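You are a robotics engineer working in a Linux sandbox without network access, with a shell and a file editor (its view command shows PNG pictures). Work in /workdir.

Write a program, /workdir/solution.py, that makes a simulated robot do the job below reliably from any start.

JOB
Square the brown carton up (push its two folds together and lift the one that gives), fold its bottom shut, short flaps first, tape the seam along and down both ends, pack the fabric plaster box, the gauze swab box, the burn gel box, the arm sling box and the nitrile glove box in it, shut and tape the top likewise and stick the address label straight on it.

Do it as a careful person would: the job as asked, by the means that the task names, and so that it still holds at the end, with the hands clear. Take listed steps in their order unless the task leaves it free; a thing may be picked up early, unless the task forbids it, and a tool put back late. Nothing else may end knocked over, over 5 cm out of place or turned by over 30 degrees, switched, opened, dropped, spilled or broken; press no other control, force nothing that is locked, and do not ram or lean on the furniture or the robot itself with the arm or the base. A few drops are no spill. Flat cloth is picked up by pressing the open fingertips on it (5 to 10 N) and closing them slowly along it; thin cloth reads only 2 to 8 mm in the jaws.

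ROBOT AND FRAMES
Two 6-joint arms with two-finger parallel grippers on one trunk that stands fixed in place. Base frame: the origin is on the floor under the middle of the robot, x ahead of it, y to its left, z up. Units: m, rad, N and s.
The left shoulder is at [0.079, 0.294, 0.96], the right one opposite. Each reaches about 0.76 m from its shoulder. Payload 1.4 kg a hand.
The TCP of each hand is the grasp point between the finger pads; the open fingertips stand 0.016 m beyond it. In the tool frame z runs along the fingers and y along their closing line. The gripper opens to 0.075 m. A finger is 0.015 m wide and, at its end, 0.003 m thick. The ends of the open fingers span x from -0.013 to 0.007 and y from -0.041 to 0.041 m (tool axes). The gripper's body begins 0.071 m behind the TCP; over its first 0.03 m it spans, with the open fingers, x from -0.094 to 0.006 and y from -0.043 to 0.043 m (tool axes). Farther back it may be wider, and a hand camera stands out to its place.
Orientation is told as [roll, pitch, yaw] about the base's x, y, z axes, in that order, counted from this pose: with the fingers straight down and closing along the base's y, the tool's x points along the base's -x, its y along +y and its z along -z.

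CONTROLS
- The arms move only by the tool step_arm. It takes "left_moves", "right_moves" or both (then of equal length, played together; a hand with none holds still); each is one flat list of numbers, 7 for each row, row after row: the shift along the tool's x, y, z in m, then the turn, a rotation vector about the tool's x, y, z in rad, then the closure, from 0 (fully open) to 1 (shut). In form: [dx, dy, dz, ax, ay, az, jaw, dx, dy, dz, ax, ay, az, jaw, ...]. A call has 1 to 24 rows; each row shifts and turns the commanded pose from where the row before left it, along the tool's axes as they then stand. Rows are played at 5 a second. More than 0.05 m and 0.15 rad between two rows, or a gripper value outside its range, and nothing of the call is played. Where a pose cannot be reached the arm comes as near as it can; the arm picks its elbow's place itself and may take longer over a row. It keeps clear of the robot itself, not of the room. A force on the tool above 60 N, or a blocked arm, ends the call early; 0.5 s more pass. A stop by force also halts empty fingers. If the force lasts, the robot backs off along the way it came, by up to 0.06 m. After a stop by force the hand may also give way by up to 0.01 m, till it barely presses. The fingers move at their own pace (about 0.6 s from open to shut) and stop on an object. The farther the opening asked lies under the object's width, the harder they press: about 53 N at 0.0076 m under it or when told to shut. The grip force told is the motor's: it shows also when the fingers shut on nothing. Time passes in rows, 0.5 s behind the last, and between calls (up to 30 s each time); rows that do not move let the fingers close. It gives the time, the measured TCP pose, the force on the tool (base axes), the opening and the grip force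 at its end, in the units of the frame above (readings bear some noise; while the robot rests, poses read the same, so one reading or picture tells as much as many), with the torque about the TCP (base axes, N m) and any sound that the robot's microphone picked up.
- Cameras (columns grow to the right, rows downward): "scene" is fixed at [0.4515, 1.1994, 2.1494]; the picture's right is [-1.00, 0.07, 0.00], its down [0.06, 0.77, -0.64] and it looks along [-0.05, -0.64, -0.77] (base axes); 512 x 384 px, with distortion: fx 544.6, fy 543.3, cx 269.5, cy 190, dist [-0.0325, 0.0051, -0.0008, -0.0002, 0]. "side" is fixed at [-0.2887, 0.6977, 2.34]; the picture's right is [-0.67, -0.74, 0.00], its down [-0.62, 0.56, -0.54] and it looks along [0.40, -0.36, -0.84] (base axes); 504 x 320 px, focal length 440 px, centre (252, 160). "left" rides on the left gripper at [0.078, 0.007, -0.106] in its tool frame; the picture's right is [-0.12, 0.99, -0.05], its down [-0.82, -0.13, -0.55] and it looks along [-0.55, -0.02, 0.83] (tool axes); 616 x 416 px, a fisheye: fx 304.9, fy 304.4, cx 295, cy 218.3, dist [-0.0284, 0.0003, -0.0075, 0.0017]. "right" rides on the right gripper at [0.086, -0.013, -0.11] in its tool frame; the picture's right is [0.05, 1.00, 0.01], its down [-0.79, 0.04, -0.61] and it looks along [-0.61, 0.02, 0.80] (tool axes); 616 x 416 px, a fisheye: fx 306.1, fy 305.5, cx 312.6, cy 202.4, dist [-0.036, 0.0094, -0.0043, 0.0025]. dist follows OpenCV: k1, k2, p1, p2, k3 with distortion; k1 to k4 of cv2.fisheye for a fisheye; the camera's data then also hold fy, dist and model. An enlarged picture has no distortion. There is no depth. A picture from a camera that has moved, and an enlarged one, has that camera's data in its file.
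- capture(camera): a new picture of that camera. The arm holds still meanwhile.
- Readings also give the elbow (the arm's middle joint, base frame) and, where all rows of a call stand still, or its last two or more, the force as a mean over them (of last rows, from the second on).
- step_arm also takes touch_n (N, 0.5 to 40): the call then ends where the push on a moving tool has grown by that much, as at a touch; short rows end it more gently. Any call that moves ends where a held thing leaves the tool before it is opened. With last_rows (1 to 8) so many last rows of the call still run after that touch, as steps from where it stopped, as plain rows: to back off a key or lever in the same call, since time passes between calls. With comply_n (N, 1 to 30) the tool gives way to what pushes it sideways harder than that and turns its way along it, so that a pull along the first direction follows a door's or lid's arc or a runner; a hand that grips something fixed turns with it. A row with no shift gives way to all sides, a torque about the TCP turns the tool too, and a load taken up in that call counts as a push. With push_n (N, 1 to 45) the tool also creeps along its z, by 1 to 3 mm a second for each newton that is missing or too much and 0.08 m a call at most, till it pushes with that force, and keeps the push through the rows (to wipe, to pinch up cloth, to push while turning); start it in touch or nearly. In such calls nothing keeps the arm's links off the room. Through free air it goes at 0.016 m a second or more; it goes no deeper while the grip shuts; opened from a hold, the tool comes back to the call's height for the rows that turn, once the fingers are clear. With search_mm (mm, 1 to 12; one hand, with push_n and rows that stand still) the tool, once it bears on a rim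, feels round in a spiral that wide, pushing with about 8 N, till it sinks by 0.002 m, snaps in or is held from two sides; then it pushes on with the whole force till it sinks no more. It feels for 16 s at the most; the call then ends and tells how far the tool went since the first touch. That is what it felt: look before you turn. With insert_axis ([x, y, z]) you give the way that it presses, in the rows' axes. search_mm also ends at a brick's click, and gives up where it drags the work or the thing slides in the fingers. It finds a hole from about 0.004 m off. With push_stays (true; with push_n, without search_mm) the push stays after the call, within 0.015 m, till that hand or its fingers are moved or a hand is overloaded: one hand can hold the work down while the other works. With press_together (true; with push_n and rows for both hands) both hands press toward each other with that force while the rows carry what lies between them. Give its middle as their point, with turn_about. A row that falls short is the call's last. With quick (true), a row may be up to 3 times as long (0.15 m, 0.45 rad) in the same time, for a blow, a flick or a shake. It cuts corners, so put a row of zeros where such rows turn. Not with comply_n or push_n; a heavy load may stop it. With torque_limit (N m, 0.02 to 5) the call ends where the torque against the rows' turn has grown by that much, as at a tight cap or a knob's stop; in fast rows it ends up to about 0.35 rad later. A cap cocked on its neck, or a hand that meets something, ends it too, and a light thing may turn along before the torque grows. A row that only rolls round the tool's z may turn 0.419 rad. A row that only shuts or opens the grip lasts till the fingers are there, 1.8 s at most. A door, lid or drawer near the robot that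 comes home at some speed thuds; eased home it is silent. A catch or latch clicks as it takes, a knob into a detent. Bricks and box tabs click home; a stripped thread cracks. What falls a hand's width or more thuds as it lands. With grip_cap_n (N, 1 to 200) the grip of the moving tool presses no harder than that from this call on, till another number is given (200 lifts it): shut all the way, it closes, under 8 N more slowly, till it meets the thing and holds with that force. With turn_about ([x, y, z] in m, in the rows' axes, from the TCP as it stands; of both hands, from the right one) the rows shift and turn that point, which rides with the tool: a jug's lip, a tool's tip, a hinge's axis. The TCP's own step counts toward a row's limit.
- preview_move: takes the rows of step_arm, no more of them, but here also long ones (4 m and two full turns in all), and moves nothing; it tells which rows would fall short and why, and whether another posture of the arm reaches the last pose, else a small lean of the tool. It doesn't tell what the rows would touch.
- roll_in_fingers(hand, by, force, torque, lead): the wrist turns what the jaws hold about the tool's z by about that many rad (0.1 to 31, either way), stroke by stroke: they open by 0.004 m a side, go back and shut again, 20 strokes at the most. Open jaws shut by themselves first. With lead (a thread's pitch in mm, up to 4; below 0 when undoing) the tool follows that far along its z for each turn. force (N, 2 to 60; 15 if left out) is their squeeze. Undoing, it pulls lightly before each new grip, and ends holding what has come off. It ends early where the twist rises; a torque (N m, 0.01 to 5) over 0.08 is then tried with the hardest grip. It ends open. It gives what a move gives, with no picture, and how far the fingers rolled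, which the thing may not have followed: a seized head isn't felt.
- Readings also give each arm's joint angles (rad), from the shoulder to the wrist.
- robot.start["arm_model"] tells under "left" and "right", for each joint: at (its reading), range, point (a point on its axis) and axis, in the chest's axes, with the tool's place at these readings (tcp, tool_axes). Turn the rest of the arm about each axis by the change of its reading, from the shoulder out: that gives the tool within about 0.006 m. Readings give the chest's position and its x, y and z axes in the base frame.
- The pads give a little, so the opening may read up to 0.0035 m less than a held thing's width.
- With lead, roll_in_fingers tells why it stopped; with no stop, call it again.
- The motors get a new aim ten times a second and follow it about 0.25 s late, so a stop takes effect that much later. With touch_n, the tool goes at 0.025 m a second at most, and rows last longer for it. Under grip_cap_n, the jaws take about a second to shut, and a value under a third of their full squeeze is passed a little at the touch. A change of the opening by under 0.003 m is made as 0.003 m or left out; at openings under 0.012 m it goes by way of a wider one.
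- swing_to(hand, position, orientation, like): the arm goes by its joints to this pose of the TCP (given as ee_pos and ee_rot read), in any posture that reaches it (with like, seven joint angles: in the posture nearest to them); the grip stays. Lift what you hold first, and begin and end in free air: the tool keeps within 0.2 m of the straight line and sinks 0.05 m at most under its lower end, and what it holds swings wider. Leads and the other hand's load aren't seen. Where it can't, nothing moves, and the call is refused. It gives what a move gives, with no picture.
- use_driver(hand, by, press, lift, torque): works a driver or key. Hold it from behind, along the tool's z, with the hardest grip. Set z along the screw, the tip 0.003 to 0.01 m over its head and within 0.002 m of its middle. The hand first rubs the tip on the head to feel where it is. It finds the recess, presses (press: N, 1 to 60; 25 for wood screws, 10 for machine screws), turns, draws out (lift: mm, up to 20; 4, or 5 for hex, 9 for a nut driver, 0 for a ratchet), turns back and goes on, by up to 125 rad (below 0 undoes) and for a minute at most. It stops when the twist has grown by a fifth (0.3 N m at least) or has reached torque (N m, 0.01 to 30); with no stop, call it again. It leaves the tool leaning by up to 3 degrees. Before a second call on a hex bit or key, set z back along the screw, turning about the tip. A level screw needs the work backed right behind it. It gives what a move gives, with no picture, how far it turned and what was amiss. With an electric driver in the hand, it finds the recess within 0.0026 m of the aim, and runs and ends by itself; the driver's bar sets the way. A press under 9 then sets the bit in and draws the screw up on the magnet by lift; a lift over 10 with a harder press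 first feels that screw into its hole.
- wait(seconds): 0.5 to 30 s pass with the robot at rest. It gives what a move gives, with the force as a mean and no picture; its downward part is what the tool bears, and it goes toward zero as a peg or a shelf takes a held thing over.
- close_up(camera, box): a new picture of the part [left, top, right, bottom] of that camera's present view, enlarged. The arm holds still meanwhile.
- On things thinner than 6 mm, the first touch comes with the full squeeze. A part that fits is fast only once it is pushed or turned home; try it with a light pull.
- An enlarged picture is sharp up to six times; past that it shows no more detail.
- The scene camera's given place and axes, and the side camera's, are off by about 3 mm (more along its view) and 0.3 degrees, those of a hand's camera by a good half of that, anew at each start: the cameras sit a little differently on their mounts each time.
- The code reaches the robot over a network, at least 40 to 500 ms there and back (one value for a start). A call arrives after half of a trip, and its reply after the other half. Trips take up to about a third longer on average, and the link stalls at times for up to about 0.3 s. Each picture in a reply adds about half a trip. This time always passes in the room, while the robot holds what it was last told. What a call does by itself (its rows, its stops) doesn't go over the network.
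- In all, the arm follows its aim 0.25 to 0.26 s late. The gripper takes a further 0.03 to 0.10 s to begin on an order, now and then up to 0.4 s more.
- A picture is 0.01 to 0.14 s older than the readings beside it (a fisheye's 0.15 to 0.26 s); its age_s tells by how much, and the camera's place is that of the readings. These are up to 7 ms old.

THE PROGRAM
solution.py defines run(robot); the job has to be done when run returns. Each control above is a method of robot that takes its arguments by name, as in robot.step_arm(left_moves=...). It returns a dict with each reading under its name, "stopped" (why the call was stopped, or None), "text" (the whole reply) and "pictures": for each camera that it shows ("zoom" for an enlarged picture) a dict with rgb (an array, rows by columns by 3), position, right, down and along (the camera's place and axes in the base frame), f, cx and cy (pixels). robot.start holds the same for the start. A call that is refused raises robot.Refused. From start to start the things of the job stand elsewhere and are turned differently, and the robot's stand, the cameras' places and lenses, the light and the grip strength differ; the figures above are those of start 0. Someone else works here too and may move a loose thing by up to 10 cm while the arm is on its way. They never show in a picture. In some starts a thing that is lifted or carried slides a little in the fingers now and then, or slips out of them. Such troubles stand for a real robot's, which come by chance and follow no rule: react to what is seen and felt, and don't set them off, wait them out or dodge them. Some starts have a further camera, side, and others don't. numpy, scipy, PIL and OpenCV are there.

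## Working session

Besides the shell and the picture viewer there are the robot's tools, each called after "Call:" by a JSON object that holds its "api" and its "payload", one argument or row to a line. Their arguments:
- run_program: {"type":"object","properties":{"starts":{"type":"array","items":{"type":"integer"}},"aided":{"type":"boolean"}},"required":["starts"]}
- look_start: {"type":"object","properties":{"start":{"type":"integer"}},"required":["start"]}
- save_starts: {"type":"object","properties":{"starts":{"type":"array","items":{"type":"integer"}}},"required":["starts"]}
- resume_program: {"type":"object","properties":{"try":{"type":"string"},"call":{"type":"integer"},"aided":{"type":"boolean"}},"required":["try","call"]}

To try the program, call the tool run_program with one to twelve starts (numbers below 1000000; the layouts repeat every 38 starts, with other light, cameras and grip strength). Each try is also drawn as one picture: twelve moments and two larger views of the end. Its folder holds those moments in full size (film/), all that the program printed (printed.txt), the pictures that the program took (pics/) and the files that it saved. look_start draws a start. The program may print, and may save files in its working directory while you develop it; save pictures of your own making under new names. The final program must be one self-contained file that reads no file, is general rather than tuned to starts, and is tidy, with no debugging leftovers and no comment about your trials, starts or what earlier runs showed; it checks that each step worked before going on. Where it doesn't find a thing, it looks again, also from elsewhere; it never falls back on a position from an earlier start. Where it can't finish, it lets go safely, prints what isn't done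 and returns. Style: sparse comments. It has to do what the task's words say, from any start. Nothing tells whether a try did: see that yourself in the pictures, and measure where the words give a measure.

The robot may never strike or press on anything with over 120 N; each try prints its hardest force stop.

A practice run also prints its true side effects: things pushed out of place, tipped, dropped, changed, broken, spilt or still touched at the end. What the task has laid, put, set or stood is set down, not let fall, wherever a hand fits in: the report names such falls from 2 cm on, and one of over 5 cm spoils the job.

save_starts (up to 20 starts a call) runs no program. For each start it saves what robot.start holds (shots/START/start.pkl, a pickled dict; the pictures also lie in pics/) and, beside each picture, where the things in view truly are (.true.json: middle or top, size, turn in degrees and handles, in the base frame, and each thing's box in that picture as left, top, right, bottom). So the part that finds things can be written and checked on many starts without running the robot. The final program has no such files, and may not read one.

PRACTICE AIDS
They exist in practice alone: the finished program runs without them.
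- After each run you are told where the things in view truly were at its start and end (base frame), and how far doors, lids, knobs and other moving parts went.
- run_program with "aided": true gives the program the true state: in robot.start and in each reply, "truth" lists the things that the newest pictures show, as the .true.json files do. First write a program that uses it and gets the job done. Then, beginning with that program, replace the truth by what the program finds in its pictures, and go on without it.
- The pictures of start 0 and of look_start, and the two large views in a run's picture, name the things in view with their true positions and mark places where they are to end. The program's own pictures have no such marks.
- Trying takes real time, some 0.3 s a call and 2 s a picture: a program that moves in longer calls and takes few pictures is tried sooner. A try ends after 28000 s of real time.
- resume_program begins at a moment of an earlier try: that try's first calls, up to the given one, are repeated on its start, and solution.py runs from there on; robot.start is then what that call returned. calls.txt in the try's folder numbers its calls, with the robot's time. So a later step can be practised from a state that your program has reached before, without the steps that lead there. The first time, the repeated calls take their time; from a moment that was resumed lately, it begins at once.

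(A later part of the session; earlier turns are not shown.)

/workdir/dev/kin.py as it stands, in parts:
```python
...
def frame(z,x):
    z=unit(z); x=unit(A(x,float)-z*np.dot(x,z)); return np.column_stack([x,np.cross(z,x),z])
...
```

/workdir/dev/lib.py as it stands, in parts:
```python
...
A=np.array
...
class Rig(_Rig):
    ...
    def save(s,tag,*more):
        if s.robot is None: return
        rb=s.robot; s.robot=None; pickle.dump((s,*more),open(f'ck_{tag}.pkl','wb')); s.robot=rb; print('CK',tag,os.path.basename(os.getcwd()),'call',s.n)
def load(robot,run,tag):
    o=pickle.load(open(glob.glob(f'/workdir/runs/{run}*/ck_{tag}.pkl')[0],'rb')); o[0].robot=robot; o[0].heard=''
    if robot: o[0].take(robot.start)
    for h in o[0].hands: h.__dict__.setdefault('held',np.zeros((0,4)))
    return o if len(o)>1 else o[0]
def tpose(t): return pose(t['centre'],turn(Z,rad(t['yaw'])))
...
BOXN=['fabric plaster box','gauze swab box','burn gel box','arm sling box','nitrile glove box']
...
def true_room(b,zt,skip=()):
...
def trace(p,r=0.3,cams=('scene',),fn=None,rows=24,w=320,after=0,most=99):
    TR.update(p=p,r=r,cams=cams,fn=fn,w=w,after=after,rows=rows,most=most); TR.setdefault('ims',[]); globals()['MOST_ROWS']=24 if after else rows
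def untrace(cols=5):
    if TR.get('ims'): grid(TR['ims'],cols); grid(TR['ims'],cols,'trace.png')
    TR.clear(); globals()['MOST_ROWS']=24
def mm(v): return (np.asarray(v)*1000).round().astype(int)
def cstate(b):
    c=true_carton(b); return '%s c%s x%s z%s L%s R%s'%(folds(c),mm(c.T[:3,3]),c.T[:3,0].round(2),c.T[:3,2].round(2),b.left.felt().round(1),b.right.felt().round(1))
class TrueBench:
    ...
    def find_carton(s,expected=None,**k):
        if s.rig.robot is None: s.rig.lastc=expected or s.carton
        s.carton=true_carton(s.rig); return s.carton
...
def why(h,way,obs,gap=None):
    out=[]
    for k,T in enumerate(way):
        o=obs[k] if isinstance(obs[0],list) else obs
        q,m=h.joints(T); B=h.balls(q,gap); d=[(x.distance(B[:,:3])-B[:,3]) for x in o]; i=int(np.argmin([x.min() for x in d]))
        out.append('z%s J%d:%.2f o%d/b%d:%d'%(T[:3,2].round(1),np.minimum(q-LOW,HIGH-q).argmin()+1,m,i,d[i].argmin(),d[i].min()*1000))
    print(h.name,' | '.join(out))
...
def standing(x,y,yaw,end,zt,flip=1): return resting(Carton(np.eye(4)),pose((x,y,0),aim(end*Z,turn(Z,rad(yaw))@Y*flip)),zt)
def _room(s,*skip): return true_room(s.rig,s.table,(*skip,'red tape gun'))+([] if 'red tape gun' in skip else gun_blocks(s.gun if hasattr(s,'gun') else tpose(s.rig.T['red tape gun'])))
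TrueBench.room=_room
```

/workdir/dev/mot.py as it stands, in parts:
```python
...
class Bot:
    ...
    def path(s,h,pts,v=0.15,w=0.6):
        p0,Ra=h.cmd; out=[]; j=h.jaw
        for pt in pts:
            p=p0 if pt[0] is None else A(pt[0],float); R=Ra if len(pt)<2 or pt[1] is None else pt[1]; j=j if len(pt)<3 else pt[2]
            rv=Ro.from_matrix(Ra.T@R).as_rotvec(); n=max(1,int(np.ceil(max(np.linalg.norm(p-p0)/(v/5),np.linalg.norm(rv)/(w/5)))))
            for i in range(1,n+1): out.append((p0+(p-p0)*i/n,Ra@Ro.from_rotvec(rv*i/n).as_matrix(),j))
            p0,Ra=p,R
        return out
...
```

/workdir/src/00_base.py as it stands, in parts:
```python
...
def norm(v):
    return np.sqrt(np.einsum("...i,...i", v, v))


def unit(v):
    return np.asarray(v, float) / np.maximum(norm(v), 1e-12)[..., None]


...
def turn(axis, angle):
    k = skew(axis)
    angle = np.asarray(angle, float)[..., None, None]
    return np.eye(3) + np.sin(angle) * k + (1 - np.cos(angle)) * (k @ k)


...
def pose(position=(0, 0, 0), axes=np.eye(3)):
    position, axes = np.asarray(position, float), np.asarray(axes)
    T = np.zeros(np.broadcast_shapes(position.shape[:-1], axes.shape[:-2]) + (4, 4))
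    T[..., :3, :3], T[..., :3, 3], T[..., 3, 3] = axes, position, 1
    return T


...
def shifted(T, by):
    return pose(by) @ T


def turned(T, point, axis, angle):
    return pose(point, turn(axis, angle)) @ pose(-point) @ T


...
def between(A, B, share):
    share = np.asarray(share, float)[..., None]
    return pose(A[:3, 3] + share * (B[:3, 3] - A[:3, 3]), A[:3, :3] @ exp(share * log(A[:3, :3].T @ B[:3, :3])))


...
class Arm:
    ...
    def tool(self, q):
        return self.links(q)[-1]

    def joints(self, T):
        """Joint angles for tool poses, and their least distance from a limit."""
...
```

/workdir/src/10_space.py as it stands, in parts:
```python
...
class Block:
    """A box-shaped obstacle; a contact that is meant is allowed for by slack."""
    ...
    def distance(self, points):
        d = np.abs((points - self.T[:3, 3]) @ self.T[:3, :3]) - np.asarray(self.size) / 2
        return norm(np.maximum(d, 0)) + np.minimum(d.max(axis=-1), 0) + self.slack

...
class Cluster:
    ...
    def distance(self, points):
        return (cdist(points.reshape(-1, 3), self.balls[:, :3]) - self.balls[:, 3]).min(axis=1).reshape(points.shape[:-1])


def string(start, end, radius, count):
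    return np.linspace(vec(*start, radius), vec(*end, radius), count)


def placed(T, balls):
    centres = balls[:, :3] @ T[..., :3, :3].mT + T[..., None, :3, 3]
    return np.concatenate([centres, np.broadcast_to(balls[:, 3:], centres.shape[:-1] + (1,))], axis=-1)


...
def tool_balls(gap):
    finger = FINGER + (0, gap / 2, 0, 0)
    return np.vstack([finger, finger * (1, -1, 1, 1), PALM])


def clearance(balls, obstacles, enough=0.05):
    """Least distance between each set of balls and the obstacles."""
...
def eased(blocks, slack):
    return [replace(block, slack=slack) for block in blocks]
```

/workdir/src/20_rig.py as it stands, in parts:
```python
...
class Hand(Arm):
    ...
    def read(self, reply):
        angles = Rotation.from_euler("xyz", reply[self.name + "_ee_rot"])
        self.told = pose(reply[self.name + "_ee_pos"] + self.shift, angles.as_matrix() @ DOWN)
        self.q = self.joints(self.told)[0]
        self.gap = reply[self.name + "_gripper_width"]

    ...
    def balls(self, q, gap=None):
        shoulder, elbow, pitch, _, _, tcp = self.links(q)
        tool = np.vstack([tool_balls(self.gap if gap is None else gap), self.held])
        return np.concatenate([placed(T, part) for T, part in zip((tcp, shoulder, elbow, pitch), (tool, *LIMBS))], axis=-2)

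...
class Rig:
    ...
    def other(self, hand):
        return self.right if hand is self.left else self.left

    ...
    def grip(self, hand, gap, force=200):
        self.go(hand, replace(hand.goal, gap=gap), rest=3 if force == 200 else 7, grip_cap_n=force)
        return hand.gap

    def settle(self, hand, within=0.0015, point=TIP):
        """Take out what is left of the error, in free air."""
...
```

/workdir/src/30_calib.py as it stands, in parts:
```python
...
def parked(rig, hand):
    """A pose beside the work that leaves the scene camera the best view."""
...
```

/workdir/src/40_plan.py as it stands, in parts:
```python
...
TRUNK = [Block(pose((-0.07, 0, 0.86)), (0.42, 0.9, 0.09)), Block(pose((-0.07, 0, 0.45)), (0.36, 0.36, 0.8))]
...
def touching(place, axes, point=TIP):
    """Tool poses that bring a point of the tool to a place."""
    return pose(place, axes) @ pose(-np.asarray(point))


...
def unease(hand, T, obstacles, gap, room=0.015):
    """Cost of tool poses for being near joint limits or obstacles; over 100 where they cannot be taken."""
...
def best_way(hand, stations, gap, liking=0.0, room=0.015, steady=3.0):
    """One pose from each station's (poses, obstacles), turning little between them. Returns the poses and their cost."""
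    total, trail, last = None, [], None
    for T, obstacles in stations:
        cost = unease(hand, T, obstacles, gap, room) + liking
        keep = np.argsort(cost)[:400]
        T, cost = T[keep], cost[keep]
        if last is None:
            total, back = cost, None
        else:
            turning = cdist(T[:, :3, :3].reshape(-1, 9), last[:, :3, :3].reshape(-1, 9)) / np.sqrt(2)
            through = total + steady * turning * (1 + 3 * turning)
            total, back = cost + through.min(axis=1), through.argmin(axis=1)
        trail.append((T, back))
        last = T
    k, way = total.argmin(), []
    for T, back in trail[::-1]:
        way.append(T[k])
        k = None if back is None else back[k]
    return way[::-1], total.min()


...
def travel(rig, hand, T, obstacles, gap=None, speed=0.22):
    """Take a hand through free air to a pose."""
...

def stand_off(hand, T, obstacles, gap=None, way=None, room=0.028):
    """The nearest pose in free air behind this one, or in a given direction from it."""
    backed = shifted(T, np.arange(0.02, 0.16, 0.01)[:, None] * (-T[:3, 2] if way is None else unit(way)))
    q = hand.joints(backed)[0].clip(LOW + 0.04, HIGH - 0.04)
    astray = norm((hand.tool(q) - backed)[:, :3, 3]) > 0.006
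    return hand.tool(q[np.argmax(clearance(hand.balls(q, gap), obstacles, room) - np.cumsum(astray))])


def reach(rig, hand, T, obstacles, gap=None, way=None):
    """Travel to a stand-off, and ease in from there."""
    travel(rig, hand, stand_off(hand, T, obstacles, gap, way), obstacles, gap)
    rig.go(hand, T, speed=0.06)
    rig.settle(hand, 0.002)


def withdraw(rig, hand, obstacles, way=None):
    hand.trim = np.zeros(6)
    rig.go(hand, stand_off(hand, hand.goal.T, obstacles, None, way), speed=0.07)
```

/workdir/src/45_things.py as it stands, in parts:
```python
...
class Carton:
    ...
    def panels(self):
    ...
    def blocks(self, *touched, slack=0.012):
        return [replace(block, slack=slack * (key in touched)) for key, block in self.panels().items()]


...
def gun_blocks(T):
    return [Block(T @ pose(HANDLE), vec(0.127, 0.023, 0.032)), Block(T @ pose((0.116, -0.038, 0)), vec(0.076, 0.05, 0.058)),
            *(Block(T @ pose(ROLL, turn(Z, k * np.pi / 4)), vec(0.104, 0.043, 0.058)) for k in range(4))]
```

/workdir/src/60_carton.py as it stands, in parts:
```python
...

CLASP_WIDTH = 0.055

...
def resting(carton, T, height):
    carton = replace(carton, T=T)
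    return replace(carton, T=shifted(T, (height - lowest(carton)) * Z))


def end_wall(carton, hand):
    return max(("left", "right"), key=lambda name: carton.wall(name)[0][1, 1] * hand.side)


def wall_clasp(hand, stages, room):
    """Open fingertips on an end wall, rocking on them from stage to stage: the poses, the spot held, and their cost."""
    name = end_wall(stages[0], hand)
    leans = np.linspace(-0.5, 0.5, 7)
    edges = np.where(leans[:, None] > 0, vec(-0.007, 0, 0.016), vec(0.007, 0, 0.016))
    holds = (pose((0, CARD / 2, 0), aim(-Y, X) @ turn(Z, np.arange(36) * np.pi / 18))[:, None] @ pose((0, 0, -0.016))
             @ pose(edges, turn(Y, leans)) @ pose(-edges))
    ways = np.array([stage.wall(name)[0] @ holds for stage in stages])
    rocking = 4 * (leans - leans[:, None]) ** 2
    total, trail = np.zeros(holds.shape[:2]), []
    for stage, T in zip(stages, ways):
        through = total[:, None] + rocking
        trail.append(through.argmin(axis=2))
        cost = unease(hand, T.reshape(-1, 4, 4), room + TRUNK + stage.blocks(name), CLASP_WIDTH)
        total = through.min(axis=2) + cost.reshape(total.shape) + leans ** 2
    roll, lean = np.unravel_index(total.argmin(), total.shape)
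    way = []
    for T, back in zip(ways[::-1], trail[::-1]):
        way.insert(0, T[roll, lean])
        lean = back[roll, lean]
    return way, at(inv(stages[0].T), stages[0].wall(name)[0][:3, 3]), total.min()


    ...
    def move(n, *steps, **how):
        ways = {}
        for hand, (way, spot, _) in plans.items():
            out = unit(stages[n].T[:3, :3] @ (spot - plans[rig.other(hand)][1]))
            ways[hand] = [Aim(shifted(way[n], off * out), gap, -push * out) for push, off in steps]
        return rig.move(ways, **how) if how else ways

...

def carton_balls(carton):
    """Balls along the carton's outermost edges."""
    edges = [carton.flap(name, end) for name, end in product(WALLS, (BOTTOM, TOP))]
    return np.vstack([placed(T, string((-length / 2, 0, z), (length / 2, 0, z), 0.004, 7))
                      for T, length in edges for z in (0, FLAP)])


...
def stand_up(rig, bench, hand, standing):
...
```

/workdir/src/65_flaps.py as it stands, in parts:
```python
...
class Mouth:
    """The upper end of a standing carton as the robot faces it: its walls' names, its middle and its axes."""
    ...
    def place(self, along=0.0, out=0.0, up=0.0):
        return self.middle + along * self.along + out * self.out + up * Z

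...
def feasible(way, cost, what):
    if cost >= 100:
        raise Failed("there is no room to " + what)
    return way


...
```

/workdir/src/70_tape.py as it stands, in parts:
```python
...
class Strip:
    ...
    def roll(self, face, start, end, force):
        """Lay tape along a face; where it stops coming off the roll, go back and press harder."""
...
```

Call:
{"api": "resume_program", "payload": {
  "try": "071_start30",
  "call": 411,
  "aided": true
}}

```text
start 30: the program ran to its end; ended at 654 s after 114 calls; force stops 0; side effects: none; picture: runs/074_start30/film.png
truly, at the start (base frame, m): brown carton middle [0.361, -0.005, 0.746], turned -88.0 degrees; fabric plaster box middle [0.604, -0.515, 0.756], turned -148.0 degrees; brown carton inside top [0.317, -0.007, 0.823], turned -88.0 degrees; gauze swab box middle [0.336, 0.217, 0.762], turned -99.0 degrees; burn gel box middle [0.359, 0.325, 0.758], turned -162.0 degrees; arm sling box middle [0.453, 0.254, 0.758], turned -43.0 degrees; nitrile glove box middle [0.254, -0.473, 0.759], turned 69.0 degrees; address label middle [0.66, 0.171, 0.819], turned -98.0 degrees; red tape gun middle [0.393, -0.344, 0.773], turned -47.0 degrees; brown carton right bottom flap middle [0.282, -0.192, 0.748], turned to -0.0 degrees (shut 90.0, open 0.0); brown carton right wall middle [0.367, -0.19, 0.748], turned to 2.0 degrees (shut 90.0, open 0.0); brown carton back bottom flap middle [0.277, -0.157, 0.754], turned to 0.0 degrees (shut 90.0, open 0.0); brown carton back wall middle [0.366, -0.155, 0.754], turned to 178.0 degrees (shut 90.0, open 0.0); brown carton back top flap middle [0.455, -0.152, 0.754], turned to 0.0 degrees (shut 90.0, open 0.0)
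truly, at the end (base frame, m): brown carton middle [0.472, -0.052, 0.87], turned 85.0 degrees; fabric plaster box middle [0.604, -0.515, 0.756], turned -148.0 degrees; brown carton inside top [0.396, -0.046, 0.915], turned 85.0 degrees; gauze swab box middle [0.334, 0.222, 0.762], turned -98.0 degrees; burn gel box middle [0.359, 0.325, 0.758], turned -162.0 degrees; arm sling box middle [0.453, 0.254, 0.758], turned -43.0 degrees; nitrile glove box middle [0.254, -0.473, 0.759], turned 69.0 degrees; address label middle [0.66, 0.171, 0.819], turned -98.0 degrees; brown carton right wall middle [0.406, 0.068, 0.87], turned to 88.5 degrees (shut 90.0, open 0.0); brown carton left wall middle [0.386, -0.155, 0.87], turned to 88.5 degrees (shut 90.0, open 0.0); brown carton left bottom flap middle [0.39, -0.117, 0.917], turned to 89.8 degrees (shut 90.0, open 0.0); brown carton right bottom flap middle [0.401, 0.03, 0.917], turned to 89.8 degrees (shut 90.0, open 0.0); brown carton right top flap middle [0.406, 0.068, 0.785], turned to -0.0 degrees (shut 90.0, open 0.0); brown carton left top flap middle [0.386, -0.155, 0.785], turned to 0.0 degrees (shut 90.0, open 0.0); brown carton back bottom flap middle [0.358, -0.039, 0.921], turned to 90.1 degrees (shut 90.0, open 0.0); brown carton back wall middle [0.32, -0.035, 0.87], turned to 91.5 degrees (shut 90.0, open 0.0)
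truly, parts that move: brown carton right bottom flap turns from 90 (shut) to 0 (open) degrees: -0 at the start, -0 to 90 on the way, 89.8 at the end; brown carton right wall turns from 90 (shut) to 0 (open) degrees: 2 at the start, 2 to 88.5 on the way, 88.5 at the end; brown carton back bottom flap turns from 90 (shut) to 0 (open) degrees: 0 at the start, 0 to 90.2 on the way, 90.1 at the end; brown carton back wall turns from 90 (shut) to 0 (open) degrees: 178 at the start, 91.5 to 178 on the way, 91.5 at the end; brown carton back top flap turns from 90 (shut) to 0 (open) degrees: 0 at the start, 0 to 0 on the way, 0 at the end; brown carton left wall turns from 90 (shut) to 0 (open) degrees: 88.5 at the start, 88.5 to 88.5 on the way, 88.5 at the end; brown carton left bottom flap turns from 90 (shut) to 0 (open) degrees: 90 at the start, 89.8 to 90 on the way, 89.8 at the end; brown carton left top flap turns from 90 (shut) to 0 (open) degrees: 0 at the start, 0 to 0 on the way, 0 at the end
(0.055, 0, 0.5, 0) [(-15, [0.45, 0.01, 0.89]), (-15, [0.44, -0.01, 0.9])]
(0.055, 0, 0.5, 0.12) [(4, [0.48, -0.11, 0.87]), (0, [0.47, 0.11, 0.87])]
  ! limit right 0 1 [-0.21  0.7   2.78 -1.54 -1.14  1.76] -0.0
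  ! limit right 0 1 [-0.14  0.72  2.78 -1.61 -1.08  1.8 ] -0.07
  ! limit right 0 1 [-0.14  0.72  2.78 -1.61 -1.08  1.8 ] -0.07
  ! limit right 0 1 [-0.14  0.84  2.75 -1.7  -1.08  1.8 ] -0.16
(0.055, 0, 0.5, -0.12) [(-15, [0.44, 0.12, 0.89]), (7, [0.43, -0.11, 0.89])]
  ! limit right 0 1 [-0.14  0.84  2.75 -1.7  -1.08  1.8 ] -0.16
  ! limit right 0 1 [-0.21  0.81  2.75 -1.63 -1.14  1.76] -0.09
(0.055, 0.25, 0.5, 0) [(3, [0.48, 0.0, 0.88]), (0, [0.48, 0.01, 0.88])]
(0.055, 0.5, 0.5, 0) [(1, [0.47, 0.01, 0.88]), (1, [0.49, 0.01, 0.87])]
(0.055, 1, 0.5, 0) [(3, [0.47, 0.01, 0.88]), (0, [0.5, 0.02, 0.86])]
(0.055, 1, 0.5, 0.06) [(1, [0.46, -0.05, 0.89]), (-1, [0.49, 0.07, 0.87])]
(0.055, 1, 0.5, -0.06) [(2, [0.46, 0.06, 0.88]), (0, [0.5, -0.04, 0.87])]
(0.055, 1, 0.3, 0) [(-16, [0.21, 0.01, 0.98]), (0, [0.31, 0.02, 0.95])]
(0.055, 1.5, 0.5, 0) [(2, [0.45, 0.0, 0.89]), (0, [0.51, 0.01, 0.86])]
(0, 1.5, 0.5, 0) [(2, [0.45, 0.0, 0.89]), (-1, [0.51, 0.01, 0.86])]
(0, 1, 0.5, 0) [(0, [0.46, 0.01, 0.89]), (0, [0.49, 0.02, 0.87])]
(0, 1, 0.5, 0.3) [(1, [0.44, -0.29, 0.85]), (-2, [0.47, 0.31, 0.82])]
(0, 1, 0.3, 0) [(-15, [0.22, 0.0, 0.98]), (0, [0.31, 0.02, 0.95])]
(0, 0.5, 0.5, 0) [(2, [0.47, 0.0, 0.88]), (0, [0.48, 0.01, 0.87])]
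(0, 0, 0.5, 0) [(-15, [0.45, 0.01, 0.89]), (-16, [0.44, -0.01, 0.9])]
(0, 0, 0.5, 0.3) [(0, [0.46, -0.3, 0.84]), (0, [0.46, 0.29, 0.84])]
(0, 0, 0.75, 0) [(1, [0.68, 0.0, 0.73]), (0, [0.68, -0.0, 0.74])]
sh=88 bb=90 fb=90 lb=89 rb=89 c[396 -46 870] x[0.09 1.   0.  ] z[-0.  0. -1.] L[-0.2  0.8  0.3] R[-1.5 -1.8  0.2]
```

```bash
cd /workdir
python3 - <<'E'
s=open('src/60_carton.py').read()
a=s.index('def wall_clasp'); z=s.index('def carton_balls')
s=s[:a]+'''def clasp_way(hand, stages, spot, room):
    """Aims that press shut fingertips on an end wall from stage to stage. They hold only while the hand is about level."""
    name, stations, pushes = end_wall(stages[0], hand), [], []
    for stage in stages:
        wall = stage.panels()[name]
        pushes.append(-wall.T[:3, 1])
        axes = LEVEL_AXES[LEVEL_AXES[:, :, 2] @ pushes[-1] > 0.4]
        corners = np.where(axes.mT @ pushes[-1] > 0, (0.007, 0.003, 0.016), (-0.008, -0.003, 0.016))
        T = touching(at(wall.T, CARD / 2 * Y) + stage.T[:3, :3] @ spot, axes, corners)
        T = T[hand.joints(T)[1] > 0.05]
        T = T[clearance(placed(T, tool_balls(0)), [wall]) > -0.0005]
        stations.append((T, room + TRUNK + stage.blocks(*WALLS)))
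    way, cost = best_way(hand, stations, 0)
    return [Aim(T, 0, CLASP * push) for T, push in zip(way, pushes)], cost


def carry(rig, bench, stages, spot):
    """Take the carton through its stages between both hands; it can swing about the line between them."""
    room = bench.room()
    ways = {hand: feasible(*clasp_way(hand, stages, spot, room), "clasp the carton") for hand in rig.hands}
    for hand, way in ways.items():
        reach(rig, hand, shifted(way[0].T, -0.015 * unit(way[0].push)), room + stages[0].blocks(), 0, way=Z - way[0].push)
    rig.move({hand: [way[0].T, way[0]] for hand, way in ways.items()}, 0.04)
    for k in range(1, len(stages)):
        rig.move({hand: way[k:k + 1] for hand, way in ways.items()}, 0.06, 0.35)
    rig.move({hand: [way[-1].T, shifted(way[-1].T, -0.015 * unit(way[-1].push))] for hand, way in ways.items()}, 0.04)
    for hand, way in ways.items():
        withdraw(rig, hand, room + stages[-1].blocks(), way=Z - way[-1].push)
    bench.find_carton(stages[-1])


def tip_over(rig, bench, start):
    """Draw the carton to a starting pose and roll it from there on to its far side."""
    carton, mouth = bench.carton, Mouth(start)
    edge = mouth.place(0, HALF_WIDTH, -2 * LONG_PIVOT - FLAP)
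    stages = [resting(carton, between(carton.T, start.T, min(angle / 0.6, 1)) @ inv(start.T) @ turned(start.T, edge, mouth.along, angle), bench.table)
              for angle in rad([0, 12, 24, 36, 48, 60, 75, 90])]
    carry(rig, bench, stages, -0.055 * mouth.out @ start.T[:3, :3])


'''+s[z:]
s=s.replace('CLASP_WIDTH = 0.055','''CLASP = 6.0
LEVEL_AXES = np.array([turn(Z, bearing) @ turn(Y, np.pi / 2 + dip) @ turn(Z, roll) for bearing, dip, roll
                       in product(np.arange(-2.4, 2.41, 0.12), (0, 0.09, 0.18), np.arange(24) * np.pi / 12)])''')
open('src/60_carton.py','w').write(s)
s=open('src/40_plan.py').read()
s=s.replace('''    for T, obstacles in stations:
        cost = unease(hand, T, obstacles, gap, room) + liking''','''    for T, obstacles in stations:
        if not len(T):
            return [], np.inf
        cost = unease(hand, T, obstacles, gap, room) + liking''')
open('src/40_plan.py','w').write(s)
E
cat > solution.py <<'E'
import sys; sys.path.insert(0,'/workdir/dev')
from lib import *
import lib
def run(robot):
    b,w,G,g0=load(robot,'067_start30','taped'); L,R=b.hands; c=w.carton
    withdraw(b,R,w.room(),way=Z)
    def cw(h,st,spot,room):
        way,cost=clasp_way(h,st,spot,room); print(cost,[(a.T[:3,:3].T@unit(a.push)).round(1).tolist() for a in way[::3]]); robot or why(h,[a.T for a in way],room+TRUNK,0); return way,cost
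    lib.clasp_way=cw
    trace(lambda:w.carton.T[:3,3],.3,fn=lambda:cstate(b)[29:],w=260,after=402)
    tip_over(b,w,standing(.24,-.08,12,BOTTOM,w.table))
    untrace(7); b.save('lying',w,G,g0); print(cstate(b))
    travel(b,L,parked(b,L),w.room()+w.carton.blocks())
    stand_up(b,w,R,standing(.42,-.04,12,TOP,w.table,-1)); w.find_carton(); print(cstate(b))
    b.save('upright',w,G,g0)
E
time dev/dry
```

```text
29.837597467475554 [[-0.3, 0.6, 0.7], [-0.3, 0.5, 0.8], [-0.3, -0.7, 0.6]]
left z[-0.1 -1.  -0.2] J5:0.41 o0/b94:35 | z[-0.2 -1.  -0.2] J5:0.24 o2/b94:40 | z[-0.3 -0.9 -0.2] J5:0.15 o2/b94:46 | z[-0.4 -0.9 -0.2] J6:0.15 o2/b94:53 | z[ 0.9 -0.5 -0.2] J3:0.09 o14/b94:11 | z[ 0.9 -0.5 -0.2] J3:0.12 o14/b94:48 | z[ 0.9 -0.5 -0.2] J3:0.18 o14/b103:44 | z[ 0.9 -0.5 -0.2] J4:0.11 o2/b94:14
1.987962904977185 [[0.6, 0.7, 0.4], [0.4, 0.5, 0.8], [0.4, 0.5, 0.8]]
right z[ 0.5  0.9 -0.2] J5:0.31 o8/b94:25 | z[ 0.5  0.9 -0.2] J5:0.30 o8/b94:74 | z[ 0.5  0.9 -0.2] J5:0.29 o14/b94:51 | z[ 0.5  0.9 -0.2] J3:0.23 o14/b94:25 | z[ 0.5  0.9 -0.2] J5:0.32 o14/b94:62 | z[ 0.5  0.9 -0.2] J5:0.37 o14/b95:97 | z[ 0.5  0.9 -0.2] J5:0.41 o8/b94:73 | z[ 0.5  0.9 -0.2] J5:0.44 o8/b94:49
sh=88 bb=90 fb=90 lb=90 rb=90 c[439 -38 822] x[-0.21  0.98  0.  ] z[-0.98 -0.21 -0.  ] L[-0.  0.  0.] R[ 0. -0. -0.]
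0.0
sh=88 bb=90 fb=90 lb=90 rb=90 c[439 -38 822] x[-0.21  0.98  0.  ] z[-0.98 -0.21 -0.  ] L[-0.  0.  0.] R[-0. -0.  0.]
real	0m8.915s
user	0m8.965s
sys	0m0.092s
```

```bash
cd /workdir && cat > dev/t.py <<'E'
import sys; sys.path.insert(0,'/workdir/dev')
from lib import *
import lib
b,w,G,g0=load(None,'067_start30','taped'); L,R=b.hands
def carry(rig,bench,st,spot):
    print([round(clasp_way(h,st,spot,w.room())[1],1) for h in b.hands],[round(clasp_way(h,st[3:],spot,w.room())[1],1) for h in b.hands],mm(min(clearance(carton_balls(s)[None],w.room()[1:]).min() for s in st)))
lib.carry=carry
t=time.time()
for a in product((.26,.29),(-.1,-.04),(0,12,24)):
    print(a,end=' '); tip_over(b,w,standing(*a,BOTTOM,w.table))
print(time.time()-t)
E
python3 dev/t.py
```

```text
(0.26, -0.1, 0) [np.float64(19.9), np.float64(2.9)] [np.float64(2.5), np.float64(1.4)] 50
(0.26, -0.1, 12) [np.float64(21.2), np.float64(2.2)] [np.float64(3.4), np.float64(1.1)] 50
(0.26, -0.1, 24) [np.float64(6.5), np.float64(1.8)] [np.float64(4.3), np.float64(0.9)] 50
(0.26, -0.04, 0) [np.float64(30.6), np.float64(2.2)] [np.float64(6.6), np.float64(1.4)] 50
(0.26, -0.04, 12) [inf, np.float64(1.8)] [inf, np.float64(1.0)] 50
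(0.26, -0.04, 24) [inf, np.float64(1.5)] [inf, np.float64(0.8)] 45
(0.29, -0.1, 0) [np.float64(18.4), np.float64(2.4)] [np.float64(2.0), np.float64(1.1)] 48
(0.29, -0.1, 12) [np.float64(19.6), np.float64(2.1)] [np.float64(2.3), np.float64(0.9)] 37
(0.29, -0.1, 24) [np.float64(7.7), np.float64(1.8)] [np.float64(3.7), np.float64(0.7)] 38
(0.29, -0.04, 0) [np.float64(27.4), np.float64(1.8)] [np.float64(2.3), np.float64(1.1)] 50
(0.29, -0.04, 12) [np.float64(27.7), np.float64(1.5)] [np.float64(6.7), np.float64(0.8)] 43
(0.29, -0.04, 24) [np.float64(31.5), np.float64(1.4)] [np.float64(29.0), np.float64(0.7)] 42
5.718080997467041
```

```bash
cd /workdir && sed -i 's/standing(.24,-.08,12,BOTTOM/standing(.28,-.1,24,BOTTOM/' solution.py && dev/dry
```

```text
7.6911676961006465 [[-0.4, 0.4, 0.8], [-0.4, 0.4, 0.8], [-0.4, 0.4, 0.8]]
left z[ 0.  -1.  -0.2] J4:0.35 o0/b94:47 | z[-0.1 -1.  -0.2] J5:0.37 o0/b94:70 | z[-0.1 -1.  -0.2] J5:0.33 o14/b94:67 | z[-0.2 -1.  -0.2] J5:0.20 o2/b94:75 | z[-0.2 -1.  -0.2] J5:0.16 o2/b94:66 | z[-0.2 -1.  -0.2] J5:0.14 o2/b94:60 | z[-0.2 -1.  -0.2] J5:0.16 o2/b94:44 | z[-0.2 -1.  -0.2] J4:0.07 o4/b94:26
1.7750398884433474 [[0.6, 0.7, 0.4], [0.5, 0.6, 0.6], [0.5, 0.6, 0.6]]
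right z[ 0.5  0.9 -0.2] J5:0.31 o8/b94:25 | z[ 0.5  0.9 -0.2] J5:0.30 o8/b94:60 | z[ 0.5  0.9 -0.2] J5:0.30 o8/b94:87 | z[ 0.5  0.9 -0.2] J5:0.30 o14/b94:84 | z[ 0.5  0.9 -0.2] J5:0.36 o8/b94:92 | z[ 0.5  0.9 -0.2] J5:0.42 o8/b94:86 | z[ 0.5  0.9 -0.2] J5:0.47 o7/b72:59 | z[ 0.5  0.9 -0.2] J5:0.51 o7/b72:26
  ! limit left 1 2 [-0.07  0.94  1.36  1.55  1.33  1.78] -0.02
sh=88 bb=90 fb=90 lb=90 rb=90 c[466 -17 822] x[-0.41  0.91 -0.  ] z[-0.91 -0.41 -0.  ] L[-0.  0. -0.] R[ 0.  0. -0.]
0.0
sh=88 bb=90 fb=90 lb=90 rb=90 c[466 -17 822] x[-0.41  0.91 -0.  ] z[-0.91 -0.41 -0.  ] L[-0.  0.  0.] R[-0.  0. -0.]
```

Call:
{"api": "resume_program", "payload": {
  "try": "067_start30",
  "call": 395,
  "aided": true
}}

```text
start 30: the program ran to its end; ended at 548 s after 82 calls; force stops 0; side effects: none; picture: runs/075_start30/film.png
truly, at the start (base frame, m): brown carton middle [0.361, -0.005, 0.746], turned -88.0 degrees; fabric plaster box middle [0.604, -0.515, 0.756], turned -148.0 degrees; brown carton inside top [0.317, -0.007, 0.823], turned -88.0 degrees; gauze swab box middle [0.336, 0.217, 0.762], turned -99.0 degrees; burn gel box middle [0.359, 0.325, 0.758], turned -162.0 degrees; arm sling box middle [0.453, 0.254, 0.758], turned -43.0 degrees; nitrile glove box middle [0.254, -0.473, 0.759], turned 69.0 degrees; address label middle [0.66, 0.171, 0.819], turned -98.0 degrees; red tape gun middle [0.393, -0.344, 0.773], turned -47.0 degrees; brown carton right bottom flap middle [0.282, -0.192, 0.748], turned to -0.0 degrees (shut 90.0, open 0.0); brown carton right wall middle [0.367, -0.19, 0.748], turned to 2.0 degrees (shut 90.0, open 0.0); brown carton back bottom flap middle [0.277, -0.157, 0.754], turned to 0.0 degrees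 (shut 90.0, open 0.0); brown carton back wall middle [0.366, -0.155, 0.754], turned to 178.0 degrees (shut 90.0, open 0.0); brown carton back top flap middle [0.455, -0.152, 0.754], turned to 0.0 degrees (shut 90.0, open 0.0)
truly, at the end (base frame, m): brown carton middle [0.516, -0.014, 0.796], turned -68.0 degrees; fabric plaster box middle [0.604, -0.515, 0.756], turned -148.0 degrees; gauze swab box middle [0.334, 0.222, 0.762], turned -98.0 degrees; burn gel box middle [0.359, 0.325, 0.758], turned -162.0 degrees; arm sling box middle [0.453, 0.254, 0.758], turned -43.0 degrees; nitrile glove box middle [0.254, -0.473, 0.759], turned 69.0 degrees; address label middle [0.66, 0.171, 0.819], turned -98.0 degrees; brown carton back top flap middle [0.375, -0.076, 0.885], turned to -1.0 degrees (shut 90.0, open 0.0); brown carton left top flap middle [0.404, 0.059, 0.881], turned to -0.0 degrees (shut 90.0, open 0.0); brown carton right top flap middle [0.488, -0.148, 0.881], turned to 0.0 degrees (shut 90.0, open 0.0); brown carton back wall middle [0.376, -0.076, 0.796], turned to 91.6 degrees (shut 90.0, open 0.0); brown carton front top flap middle [0.516, -0.014, 0.885], turned to 0.8 degrees (shut 90.0, open 0.0); brown carton left wall middle [0.404, 0.059, 0.796], turned to 88.4 degrees (shut 90.0, open 0.0); brown carton right wall middle [0.488, -0.149, 0.796], turned to 88.4 degrees (shut 90.0, open 0.0); brown carton back bottom flap middle [0.411, -0.061, 0.745], turned to 90.2 degrees (shut 90.0, open 0.0); brown carton right bottom flap middle [0.473, -0.114, 0.749], turned to 89.9 degrees (shut 90.0, open 0.0)
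truly, parts that move: brown carton right bottom flap turns from 90 (shut) to 0 (open) degrees: -0 at the start, -0 to 90 on the way, 89.9 at the end; brown carton right wall turns from 90 (shut) to 0 (open) degrees: 2 at the start, 2 to 88.5 on the way, 88.4 at the end; brown carton back bottom flap turns from 90 (shut) to 0 (open) degrees: 0 at the start, 0 to 90.3 on the way, 90.2 at the end; brown carton back wall turns from 90 (shut) to 0 (open) degrees: 178 at the start, 91.5 to 178 on the way, 91.6 at the end; brown carton back top flap turns from 90 (shut) to 0 (open) degrees: 0 at the start, -7.2 to 1.5 on the way, -1 at the end; brown carton left top flap turns from 90 (shut) to 0 (open) degrees: 0 at the start, 0 to 0 on the way, -0 at the end; brown carton left wall turns from 90 (shut) to 0 (open) degrees: 88.5 at the start, 88.4 to 88.5 on the way, 88.4 at the end; brown carton left bottom flap turns from 90 (shut) to 0 (open) degrees: 90 at the start, 89.9 to 90 on the way, 89.9 at the end
7.6911676961006465 [[-0.4, 0.4, 0.8], [-0.4, 0.4, 0.8], [-0.4, 0.4, 0.8]]
1.7750398884433474 [[0.6, 0.7, 0.4], [0.5, 0.6, 0.6], [0.5, 0.6, 0.6]]
402  c[398 -72 870] x[-0.63  0.78 -0.  ] z[-0. -0. -1.] L[-0.2 -1.8 -0.8] R[-3.  -0.9 -1.9]
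406  c[398 -72 870] x[-0.63  0.78 -0.  ] z[-0. -0. -1.] L[-0.2 -1.8 -0.8] R[-1.1 -0.5 -0.8]
410  c[400 -74 871] x[-0.63  0.78 -0.01] z[ 0.01 -0.   -1.  ] L[-3.6  3.  -0.9] R[ 3.3 -5.3 -1. ]
414  c[381 -68 883] x[-0.56  0.83 -0.  ] z[-0.17 -0.11 -0.98] L[-3.1  3.  -0.8] R[ 2.3 -5.6 -2. ]
418  c[368 -65 891] x[-0.49  0.87  0.  ] z[-0.35 -0.19 -0.92] L[-2.5  1.8 -0.9] R[ 2.4 -5.7 -0.8]
422  c[362 -66 892] x[-0.41  0.91  0.  ] z[-0.55 -0.25 -0.8 ] L[-2.2  3.  -0.9] R[ 0.3 -7.3 -1.5]
426  c[365 -63 870] x[-0.38  0.92  0.01] z[-0.92 -0.38 -0.15] L[-2.3  4.1 -1.1] R[ 0.9 -6.9 -0.2]
430  c[400 -47 867] x[-0.38  0.92  0.02] z[-0.92 -0.37 -0.15] L[-0.5  3.5 -1. ] R[ 2.3 -5.9  0.9]
434  c[442 -29 851] x[-0.38  0.93  0.03] z[-0.92 -0.37 -0.15] L[-1.4  4.6 -0.8] R[ 2.6 -5.4 -0.2]
438  c[472 -18 825] x[-0.36  0.93  0.03] z[-0.93 -0.36  0.  ] L[-1.1  4.1 -1.1] R[ 1.9 -6.6  1. ]
  ! limit left 1 2 [-0.07  0.94  1.36  1.55  1.33  1.78] -0.02
442  c[471 -18 822] x[-0.37  0.93  0.  ] z[-0.93 -0.37  0.  ] L[-0.  -0.9 -0.2] R[ 0.2 -0.4  0.6]
446  c[471 -18 822] x[-0.37  0.93  0.  ] z[-0.93 -0.37  0.  ] L[ 0.1 -0.6 -0.2] R[ 0.1 -0.4  0.6]
450  c[471 -18 822] x[-0.37  0.93  0.  ] z[-0.93 -0.37  0.  ] L[ 0.3 -0.7 -0.3] R[0.9 0.4 1. ]
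CK lying 075_start30 call 455
sh=88 bb=90 fb=90 lb=89 rb=89 c[471 -18 822] x[-0.37  0.93  0.  ] z[-0.93 -0.37  0.  ] L[ 0.3 -0.7 -0.3] R[0.9 0.4 1. ]
0.0031
sh=88 bb=90 fb=90 lb=89 rb=89 c[445 -43 796] x[ 0.38 -0.93  0.  ] z[-0.  0.  1.] L[ 0.2  0.1 -0.6] R[ 0.2  0.2 -0.5]
CK upright 075_start30 call 477
```

```bash
cd /workdir
python3 - <<'E'
s=open('src/40_plan.py').read()
a=s.index('def stand_off')
s=s[:a]+'''def way_out(hand, T, obstacles, gap=None, way=None, room=0.028):
    """Poses that lead from this one into free air, about backwards or about in a given direction."""
    leans = np.array([(0, 0, 1)] + [(r * np.cos(a), r * np.sin(a), 1) for r in (0.35, 0.9) for a in np.arange(8) * np.pi / 4])
    steps = 0.012 * leans @ aim(-T[:3, 2] if way is None else way, vec(0.31, 0.47, 0.83)).T
    poses, clear = [T], [-1.0]
    while clear[-1] < room and len(poses) < 20:
        wanted = shifted(poses[-1], steps)
        q = hand.joints(wanted)[0].clip(LOW + 0.04, HIGH - 0.04)
        free = clearance(hand.balls(q, gap), obstacles, room)
        k = np.argmax(free - 0.004 * norm(leans[:, :2]) - 3 * norm((hand.tool(q) - wanted)[:, :3, 3]))
        poses.append(hand.tool(q[k]))
        clear.append(free[k])
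    return poses[:np.argmax(clear) + 1]


def reach(rig, hand, T, obstacles, gap=None, way=None):
    """Travel to where the way out of a pose ends, and ease in along it."""
    poses = way_out(hand, T, [*obstacles, *TRUNK], gap, way)
    travel(rig, hand, poses[-1], obstacles, gap)
    rig.go(hand, *poses[-2::-1], speed=0.07)
    rig.settle(hand, 0.002)


def withdraw(rig, hand, obstacles, way=None):
    hand.trim = np.zeros(6)
    rig.go(hand, *way_out(hand, hand.goal.T, [*obstacles, *TRUNK], None, way)[1:], speed=0.085)
'''
open('src/40_plan.py','w').write(s)
open('src/75_pack.py','w').write('''

# ---------------------------------------------------------------- the boxes

BOX_GRIP, FLOOR = 9.0, -0.0975
HALF_TURNS = pose(axes=turn(Z, vec(0, np.pi)))


def box_holds(box):
    """Tool poses that hold a box across its width, in the box's frame."""
    return np.array([pose((along, 0, box.size[2] / 2 - 0.003), turn(Y, tilt) @ DOWN)
                     for along, tilt in product((0, -0.012, 0.012), np.arange(-8, 9) * 0.15)])


def box_balls(box):
    radius = box.size[2] / 2
    x, y, _ = np.maximum(box.size / 2 - 0.8 * radius, 0)
    return np.vstack([string((-x, side, 0), (x, side, 0), radius, 3) for side in (-y, y)])


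def hold_costs(hand, box, places, obstacles, gap):
    """For each hold: the box's handiest pose among the places, either way round, and its cost."""
    places = (np.reshape(places, (-1, 1, 4, 4)) @ HALF_TURNS).reshape(-1, 4, 4)
    T = places[:, None] @ box_holds(box)
    cost = unease(hand, T.reshape(-1, 4, 4), obstacles + TRUNK, gap, 0.012).reshape(T.shape[:2])
    cost += 40 * (1 - places[:, 2, 2, None]) + 25 * np.abs(box_holds(box)[:, 0, 3]) + box_holds(box)[:, 0, 2] ** 2
    return places[cost.argmin(axis=0)], cost.min(axis=0)


def slot_poses(mouth, box, slot, packed):
    """Poses of a box in one quarter of the carton's floor or, for (0, 0), across the middle on top of the others."""
    along, out = slot
    up = FLOOR + box.size[2] / 2 + (0 if along else max(other.size[2] for other in packed))
    place = mouth.place(along * (box.size[0] / 2 + 0.008), out * 0.033, up)
    if along:
        return np.array([pose(place + 0.024 * lean * Z, turn(mouth.along, -out * lean) @ aim(Z, mouth.along)) for lean in (0, 0.1, 0.2)])
    return np.array([pose(place + off * mouth.out + 0.002 * Z, aim(Z, mouth.out)) for off in (0, -0.022, 0.022)])


def shift_box(rig, bench, name, hand, hold, start, end):
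    box = bench.boxes[name]
    around = bench.room(name) + bench.carton.blocks()
    reach(rig, hand, start @ hold, around + [box], OPEN_WIDTH)
    print(name, rig.grip(hand, 0, BOX_GRIP), box.size)
    hand.held = placed(inv(hold), box_balls(box))
    withdraw(rig, hand, around, way=Z)
    reach(rig, hand, end @ hold, around, way=Z)
    rig.grip(hand, min(hand.gap + 0.009, OPEN_WIDTH))
    hand.held = np.zeros((0, 4))
    bench.boxes[name] = replace(box, T=end)
    withdraw(rig, hand, around + [bench.boxes[name]], way=Z)


def pack(rig, bench):
    loose, packed, slots = list(bench.boxes), [], list(product((-1, 1), repeat=2))
    while loose:
        mouth, plans = Mouth(bench.find_carton()), []
        for name, hand in product(loose, rig.hands):
            box, room = bench.boxes[name], bench.room(name, *packed)
            around = eased(room[:1], 0.01) + room[1:] + mouth.carton.blocks(*product(WALLS, [BOTTOM]))
            inside = [bench.boxes[other] for other in packed]
            starts, taking = hold_costs(hand, box, box.T, around, OPEN_WIDTH)
            for slot in (slots or [(0, 0)]) * (taking.min() < 100).item():
                ends, laying = hold_costs(hand, box, slot_poses(mouth, box, slot, inside), around + eased(inside, 0.008), box.size[1] + 0.006)
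                k = np.argmin(taking + laying)
                plans.append(((taking + laying)[k], name, slot, hand, box_holds(box)[k], starts[k], ends[k]))
                if not packed: print(name, hand.name, slot, round(taking.min(), 1), round(laying.min(), 1), round(plans[-1][0], 1), box_holds(box)[laying.argmin()][0, 2:].round(3))
        cost, name, slot, *how = min(plans, key=lambda plan: plan[0])
        print(name, slot, how[0].name, cost)
        shift_box(rig, bench, name, *feasible(how, cost, "pack the " + name))
        loose.remove(name)
        packed.append(name)
        slots = [other for other in slots if other != slot]
''')
s=open('dev/lib.py').read()
s+='''
def _room(s,*skip):
    if not hasattr(s,'boxes'): s.boxes={n:Block(tpose(s.rig.T[n]),A(s.rig.T[n]['size'])) for n in BOXN if n in s.rig.T}
    return true_room(s.rig,s.table,(*skip,*BOXN,'red tape gun'))+([] if 'red tape gun' in skip else gun_blocks(s.gun if hasattr(s,'gun') else tpose(s.rig.T['red tape gun'])))+[x for n,x in s.boxes.items() if n not in skip]
TrueBench.room=_room
'''
open('dev/lib.py','w').write(s)
E
cat > solution.py <<'E'
import sys; sys.path.insert(0,'/workdir/dev')
from lib import *
import lib
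def run(robot):
    b,w,G,g0=load(robot,'075_start30','upright'); L,R=b.hands; c=w.carton; w.room()
    travel(b,R,parked(b,R),w.room()+w.carton.blocks())
    pack(b,w)
    b.save('packed',w,G,g0)
E
time dev/dry
```

```text
fabric plaster box right (-1, -1) 2.8 114.4 118.5 [0.149 0.   ]
fabric plaster box right (-1, 1) 2.8 109.0 119.7 [ 0.296 -0.012]
fabric plaster box right (1, -1) 2.8 111.7 117.8 [ 0.296 -0.012]
fabric plaster box right (1, 1) 2.8 105.9 109.3 [0.565 0.012]
gauze swab box left (-1, -1) 0.1 106.2 107.1 [0.565 0.012]
gauze swab box left (-1, 1) 0.1 5.4 6.3 [0.565 0.012]
gauze swab box left (1, -1) 0.1 108.3 108.5 [0.296 0.   ]
gauze swab box left (1, 1) 0.1 108.4 108.6 [0.296 0.   ]
gauze swab box right (-1, -1) 0.4 108.4 113.1 [0.296 0.   ]
gauze swab box right (-1, 1) 0.4 107.8 110.0 [0.435 0.   ]
gauze swab box right (1, -1) 0.4 108.7 110.3 [ 0.296 -0.012]
gauze swab box right (1, 1) 0.4 106.3 107.1 [0.565 0.012]
burn gel box left (-1, -1) 0.0 2.9 3.9 [0.682 0.012]
burn gel box left (-1, 1) 0.0 2.4 3.4 [0.682 0.012]
burn gel box left (1, -1) 0.0 108.4 108.8 [0.296 0.012]
burn gel box left (1, 1) 0.0 108.7 109.1 [0.296 0.012]
arm sling box left (-1, -1) 0.1 4.3 5.0 [0.565 0.012]
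arm sling box left (-1, 1) 0.1 4.7 5.4 [0.565 0.012]
arm sling box left (1, -1) 0.1 107.9 108.2 [ 0.149 -0.012]
arm sling box left (1, 1) 0.1 108.2 108.6 [ 0.    -0.012]
nitrile glove box right (-1, -1) 0.1 112.2 112.5 [0.296 0.   ]
nitrile glove box right (-1, 1) 0.1 106.3 106.6 [0.435 0.   ]
nitrile glove box right (1, -1) 0.1 107.2 107.7 [ 0.296 -0.012]
nitrile glove box right (1, 1) 0.1 4.4 5.2 [0.565 0.012]
burn gel box (-1, 1) left 3.368776538619348
burn gel box 0.0 [0.091 0.033 0.029]
arm sling box (-1, -1) left 5.017451681984667
arm sling box 0.0 [0.077 0.05  0.029]
nitrile glove box (1, 1) right 5.156851295274235
nitrile glove box 0.0 [0.077 0.046 0.031]Traceback (most recent call last):
  File "<string>", line 1, in <module>
    import sys; sys.path.insert(0,'/workdir'); import solution; solution.run(None)
                                                                ~~~~~~~~~~~~^^^^^^
  File "/workdir/solution.py", line 7, in run
    pack(b,w)
    ~~~~^^^^^
  File "/workdir/src/75_pack.py", line 70, in pack
    shift_box(rig, bench, name, *feasible(how, cost, "pack the " + name))
    ~~~~~~~~~^^^^^^^^^^^^^^^^^^^^^^^^^^^^^^^^^^^^^^^^^^^^^^^^^^^^^^^^^^^^
  File "/workdir/src/75_pack.py", line 47, in shift_box
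    reach(rig, hand, end @ hold, around, way=Z)
    ~~~~~^^^^^^^^^^^^^^^^^^^^^^^^^^^^^^^^^^^^^^
  File "/workdir/src/40_plan.py", line 145, in reach
    travel(rig, hand, poses[-1], obstacles, gap)
    ~~~~~~^^^^^^^^^^^^^^^^^^^^^^^^^^^^^^^^^^^^^^
  File "/workdir/src/40_plan.py", line 121, in travel
    raise Failed("the %s arm finds no free way" % hand.name)
lib.Failed: the right arm finds no free way

real	0m11.853s
user	0m11.971s
sys	0m0.074s
```

```bash
cd /workdir && cat > dev/t.py <<'E'
import sys; sys.path.insert(0,'/workdir/dev')
from lib import *
b,w,G,g0=load(None,'075_start30','upright'); L,R=b.hands; w.room()
box=w.boxes['arm sling box']
def part(i): return 'fing' if i<72 else 'palm' if i<87 else 'motor' if i<90 else 'stick' if i<94 else 'cam' if i<95 else 'arm' if i<104 else 'j5'
for cp in((.445,-.043,22),(.42,-.04,10),(.38,-.04,10),(.42,0,0),(.48,-.04,10)):
  c=standing(*cp,TOP,w.table); m=Mouth(c); P={k:v for k,v in c.panels().items() if k[1]!=BOTTOM}
  print(cp)
  for h in b.hands:
    o=[]
    for al,ou in((-1,-1),(-1,1),(1,-1),(1,1),(0,0)):
        par=A(list(product((0,.15,.3),(-.2,0,.2),(0,np.pi),np.arange(0,.8,.1),(0,.012,.022)) if al else product((-.022,0,.022),(-.3,0,.3),(0,np.pi),np.arange(-.2,.8,.1),(0,.012,.022))))
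        T=A([(pose(m.place(al*.046,ou*.032,FLOOR+.015+.024*le+.006),turn(Z,ya)@turn(m.along,-ou*le)@aim(Z,m.along)@turn(Z,fl)) if al else pose(m.place(0,le,FLOOR+.045+.006),aim(Z,m.out)@turn(Z,fl+ya)))@pose((-u,0,.015),turn(Y,ti)@DOWN) for le,ya,fl,ti,u in par])
        q,mg=h.joints(T); ok=mg>.1
        cl=clearance(h.balls(q[ok],.056),list(P.values())+TRUNK); k=cl.argmax(); B=h.balls(q[ok][k],.056)
        d=A([x.distance(B[:,:3])-B[:,3] for x in P.values()]).min(0)
        o.append('%d %s %s'%(cl[k]*1000,part(d.argmin()),par[ok][k][[0,1,3,4]].round(2).tolist()))
    print(' ',h.name[0],' | '.join(o))
E
python3 dev/t.py
```

```text
(0.445, -0.043, 22)Traceback (most recent call last):
  File "/workdir/dev/t.py", line 15, in <module>
    cl=clearance(h.balls(q[ok],.056),list(P.values())+TRUNK); k=cl.argmax(); B=h.balls(q[ok][k],.056)
                                                                ~~~~~~~~~^^
ValueError: attempt to get argmax of an empty sequence
```

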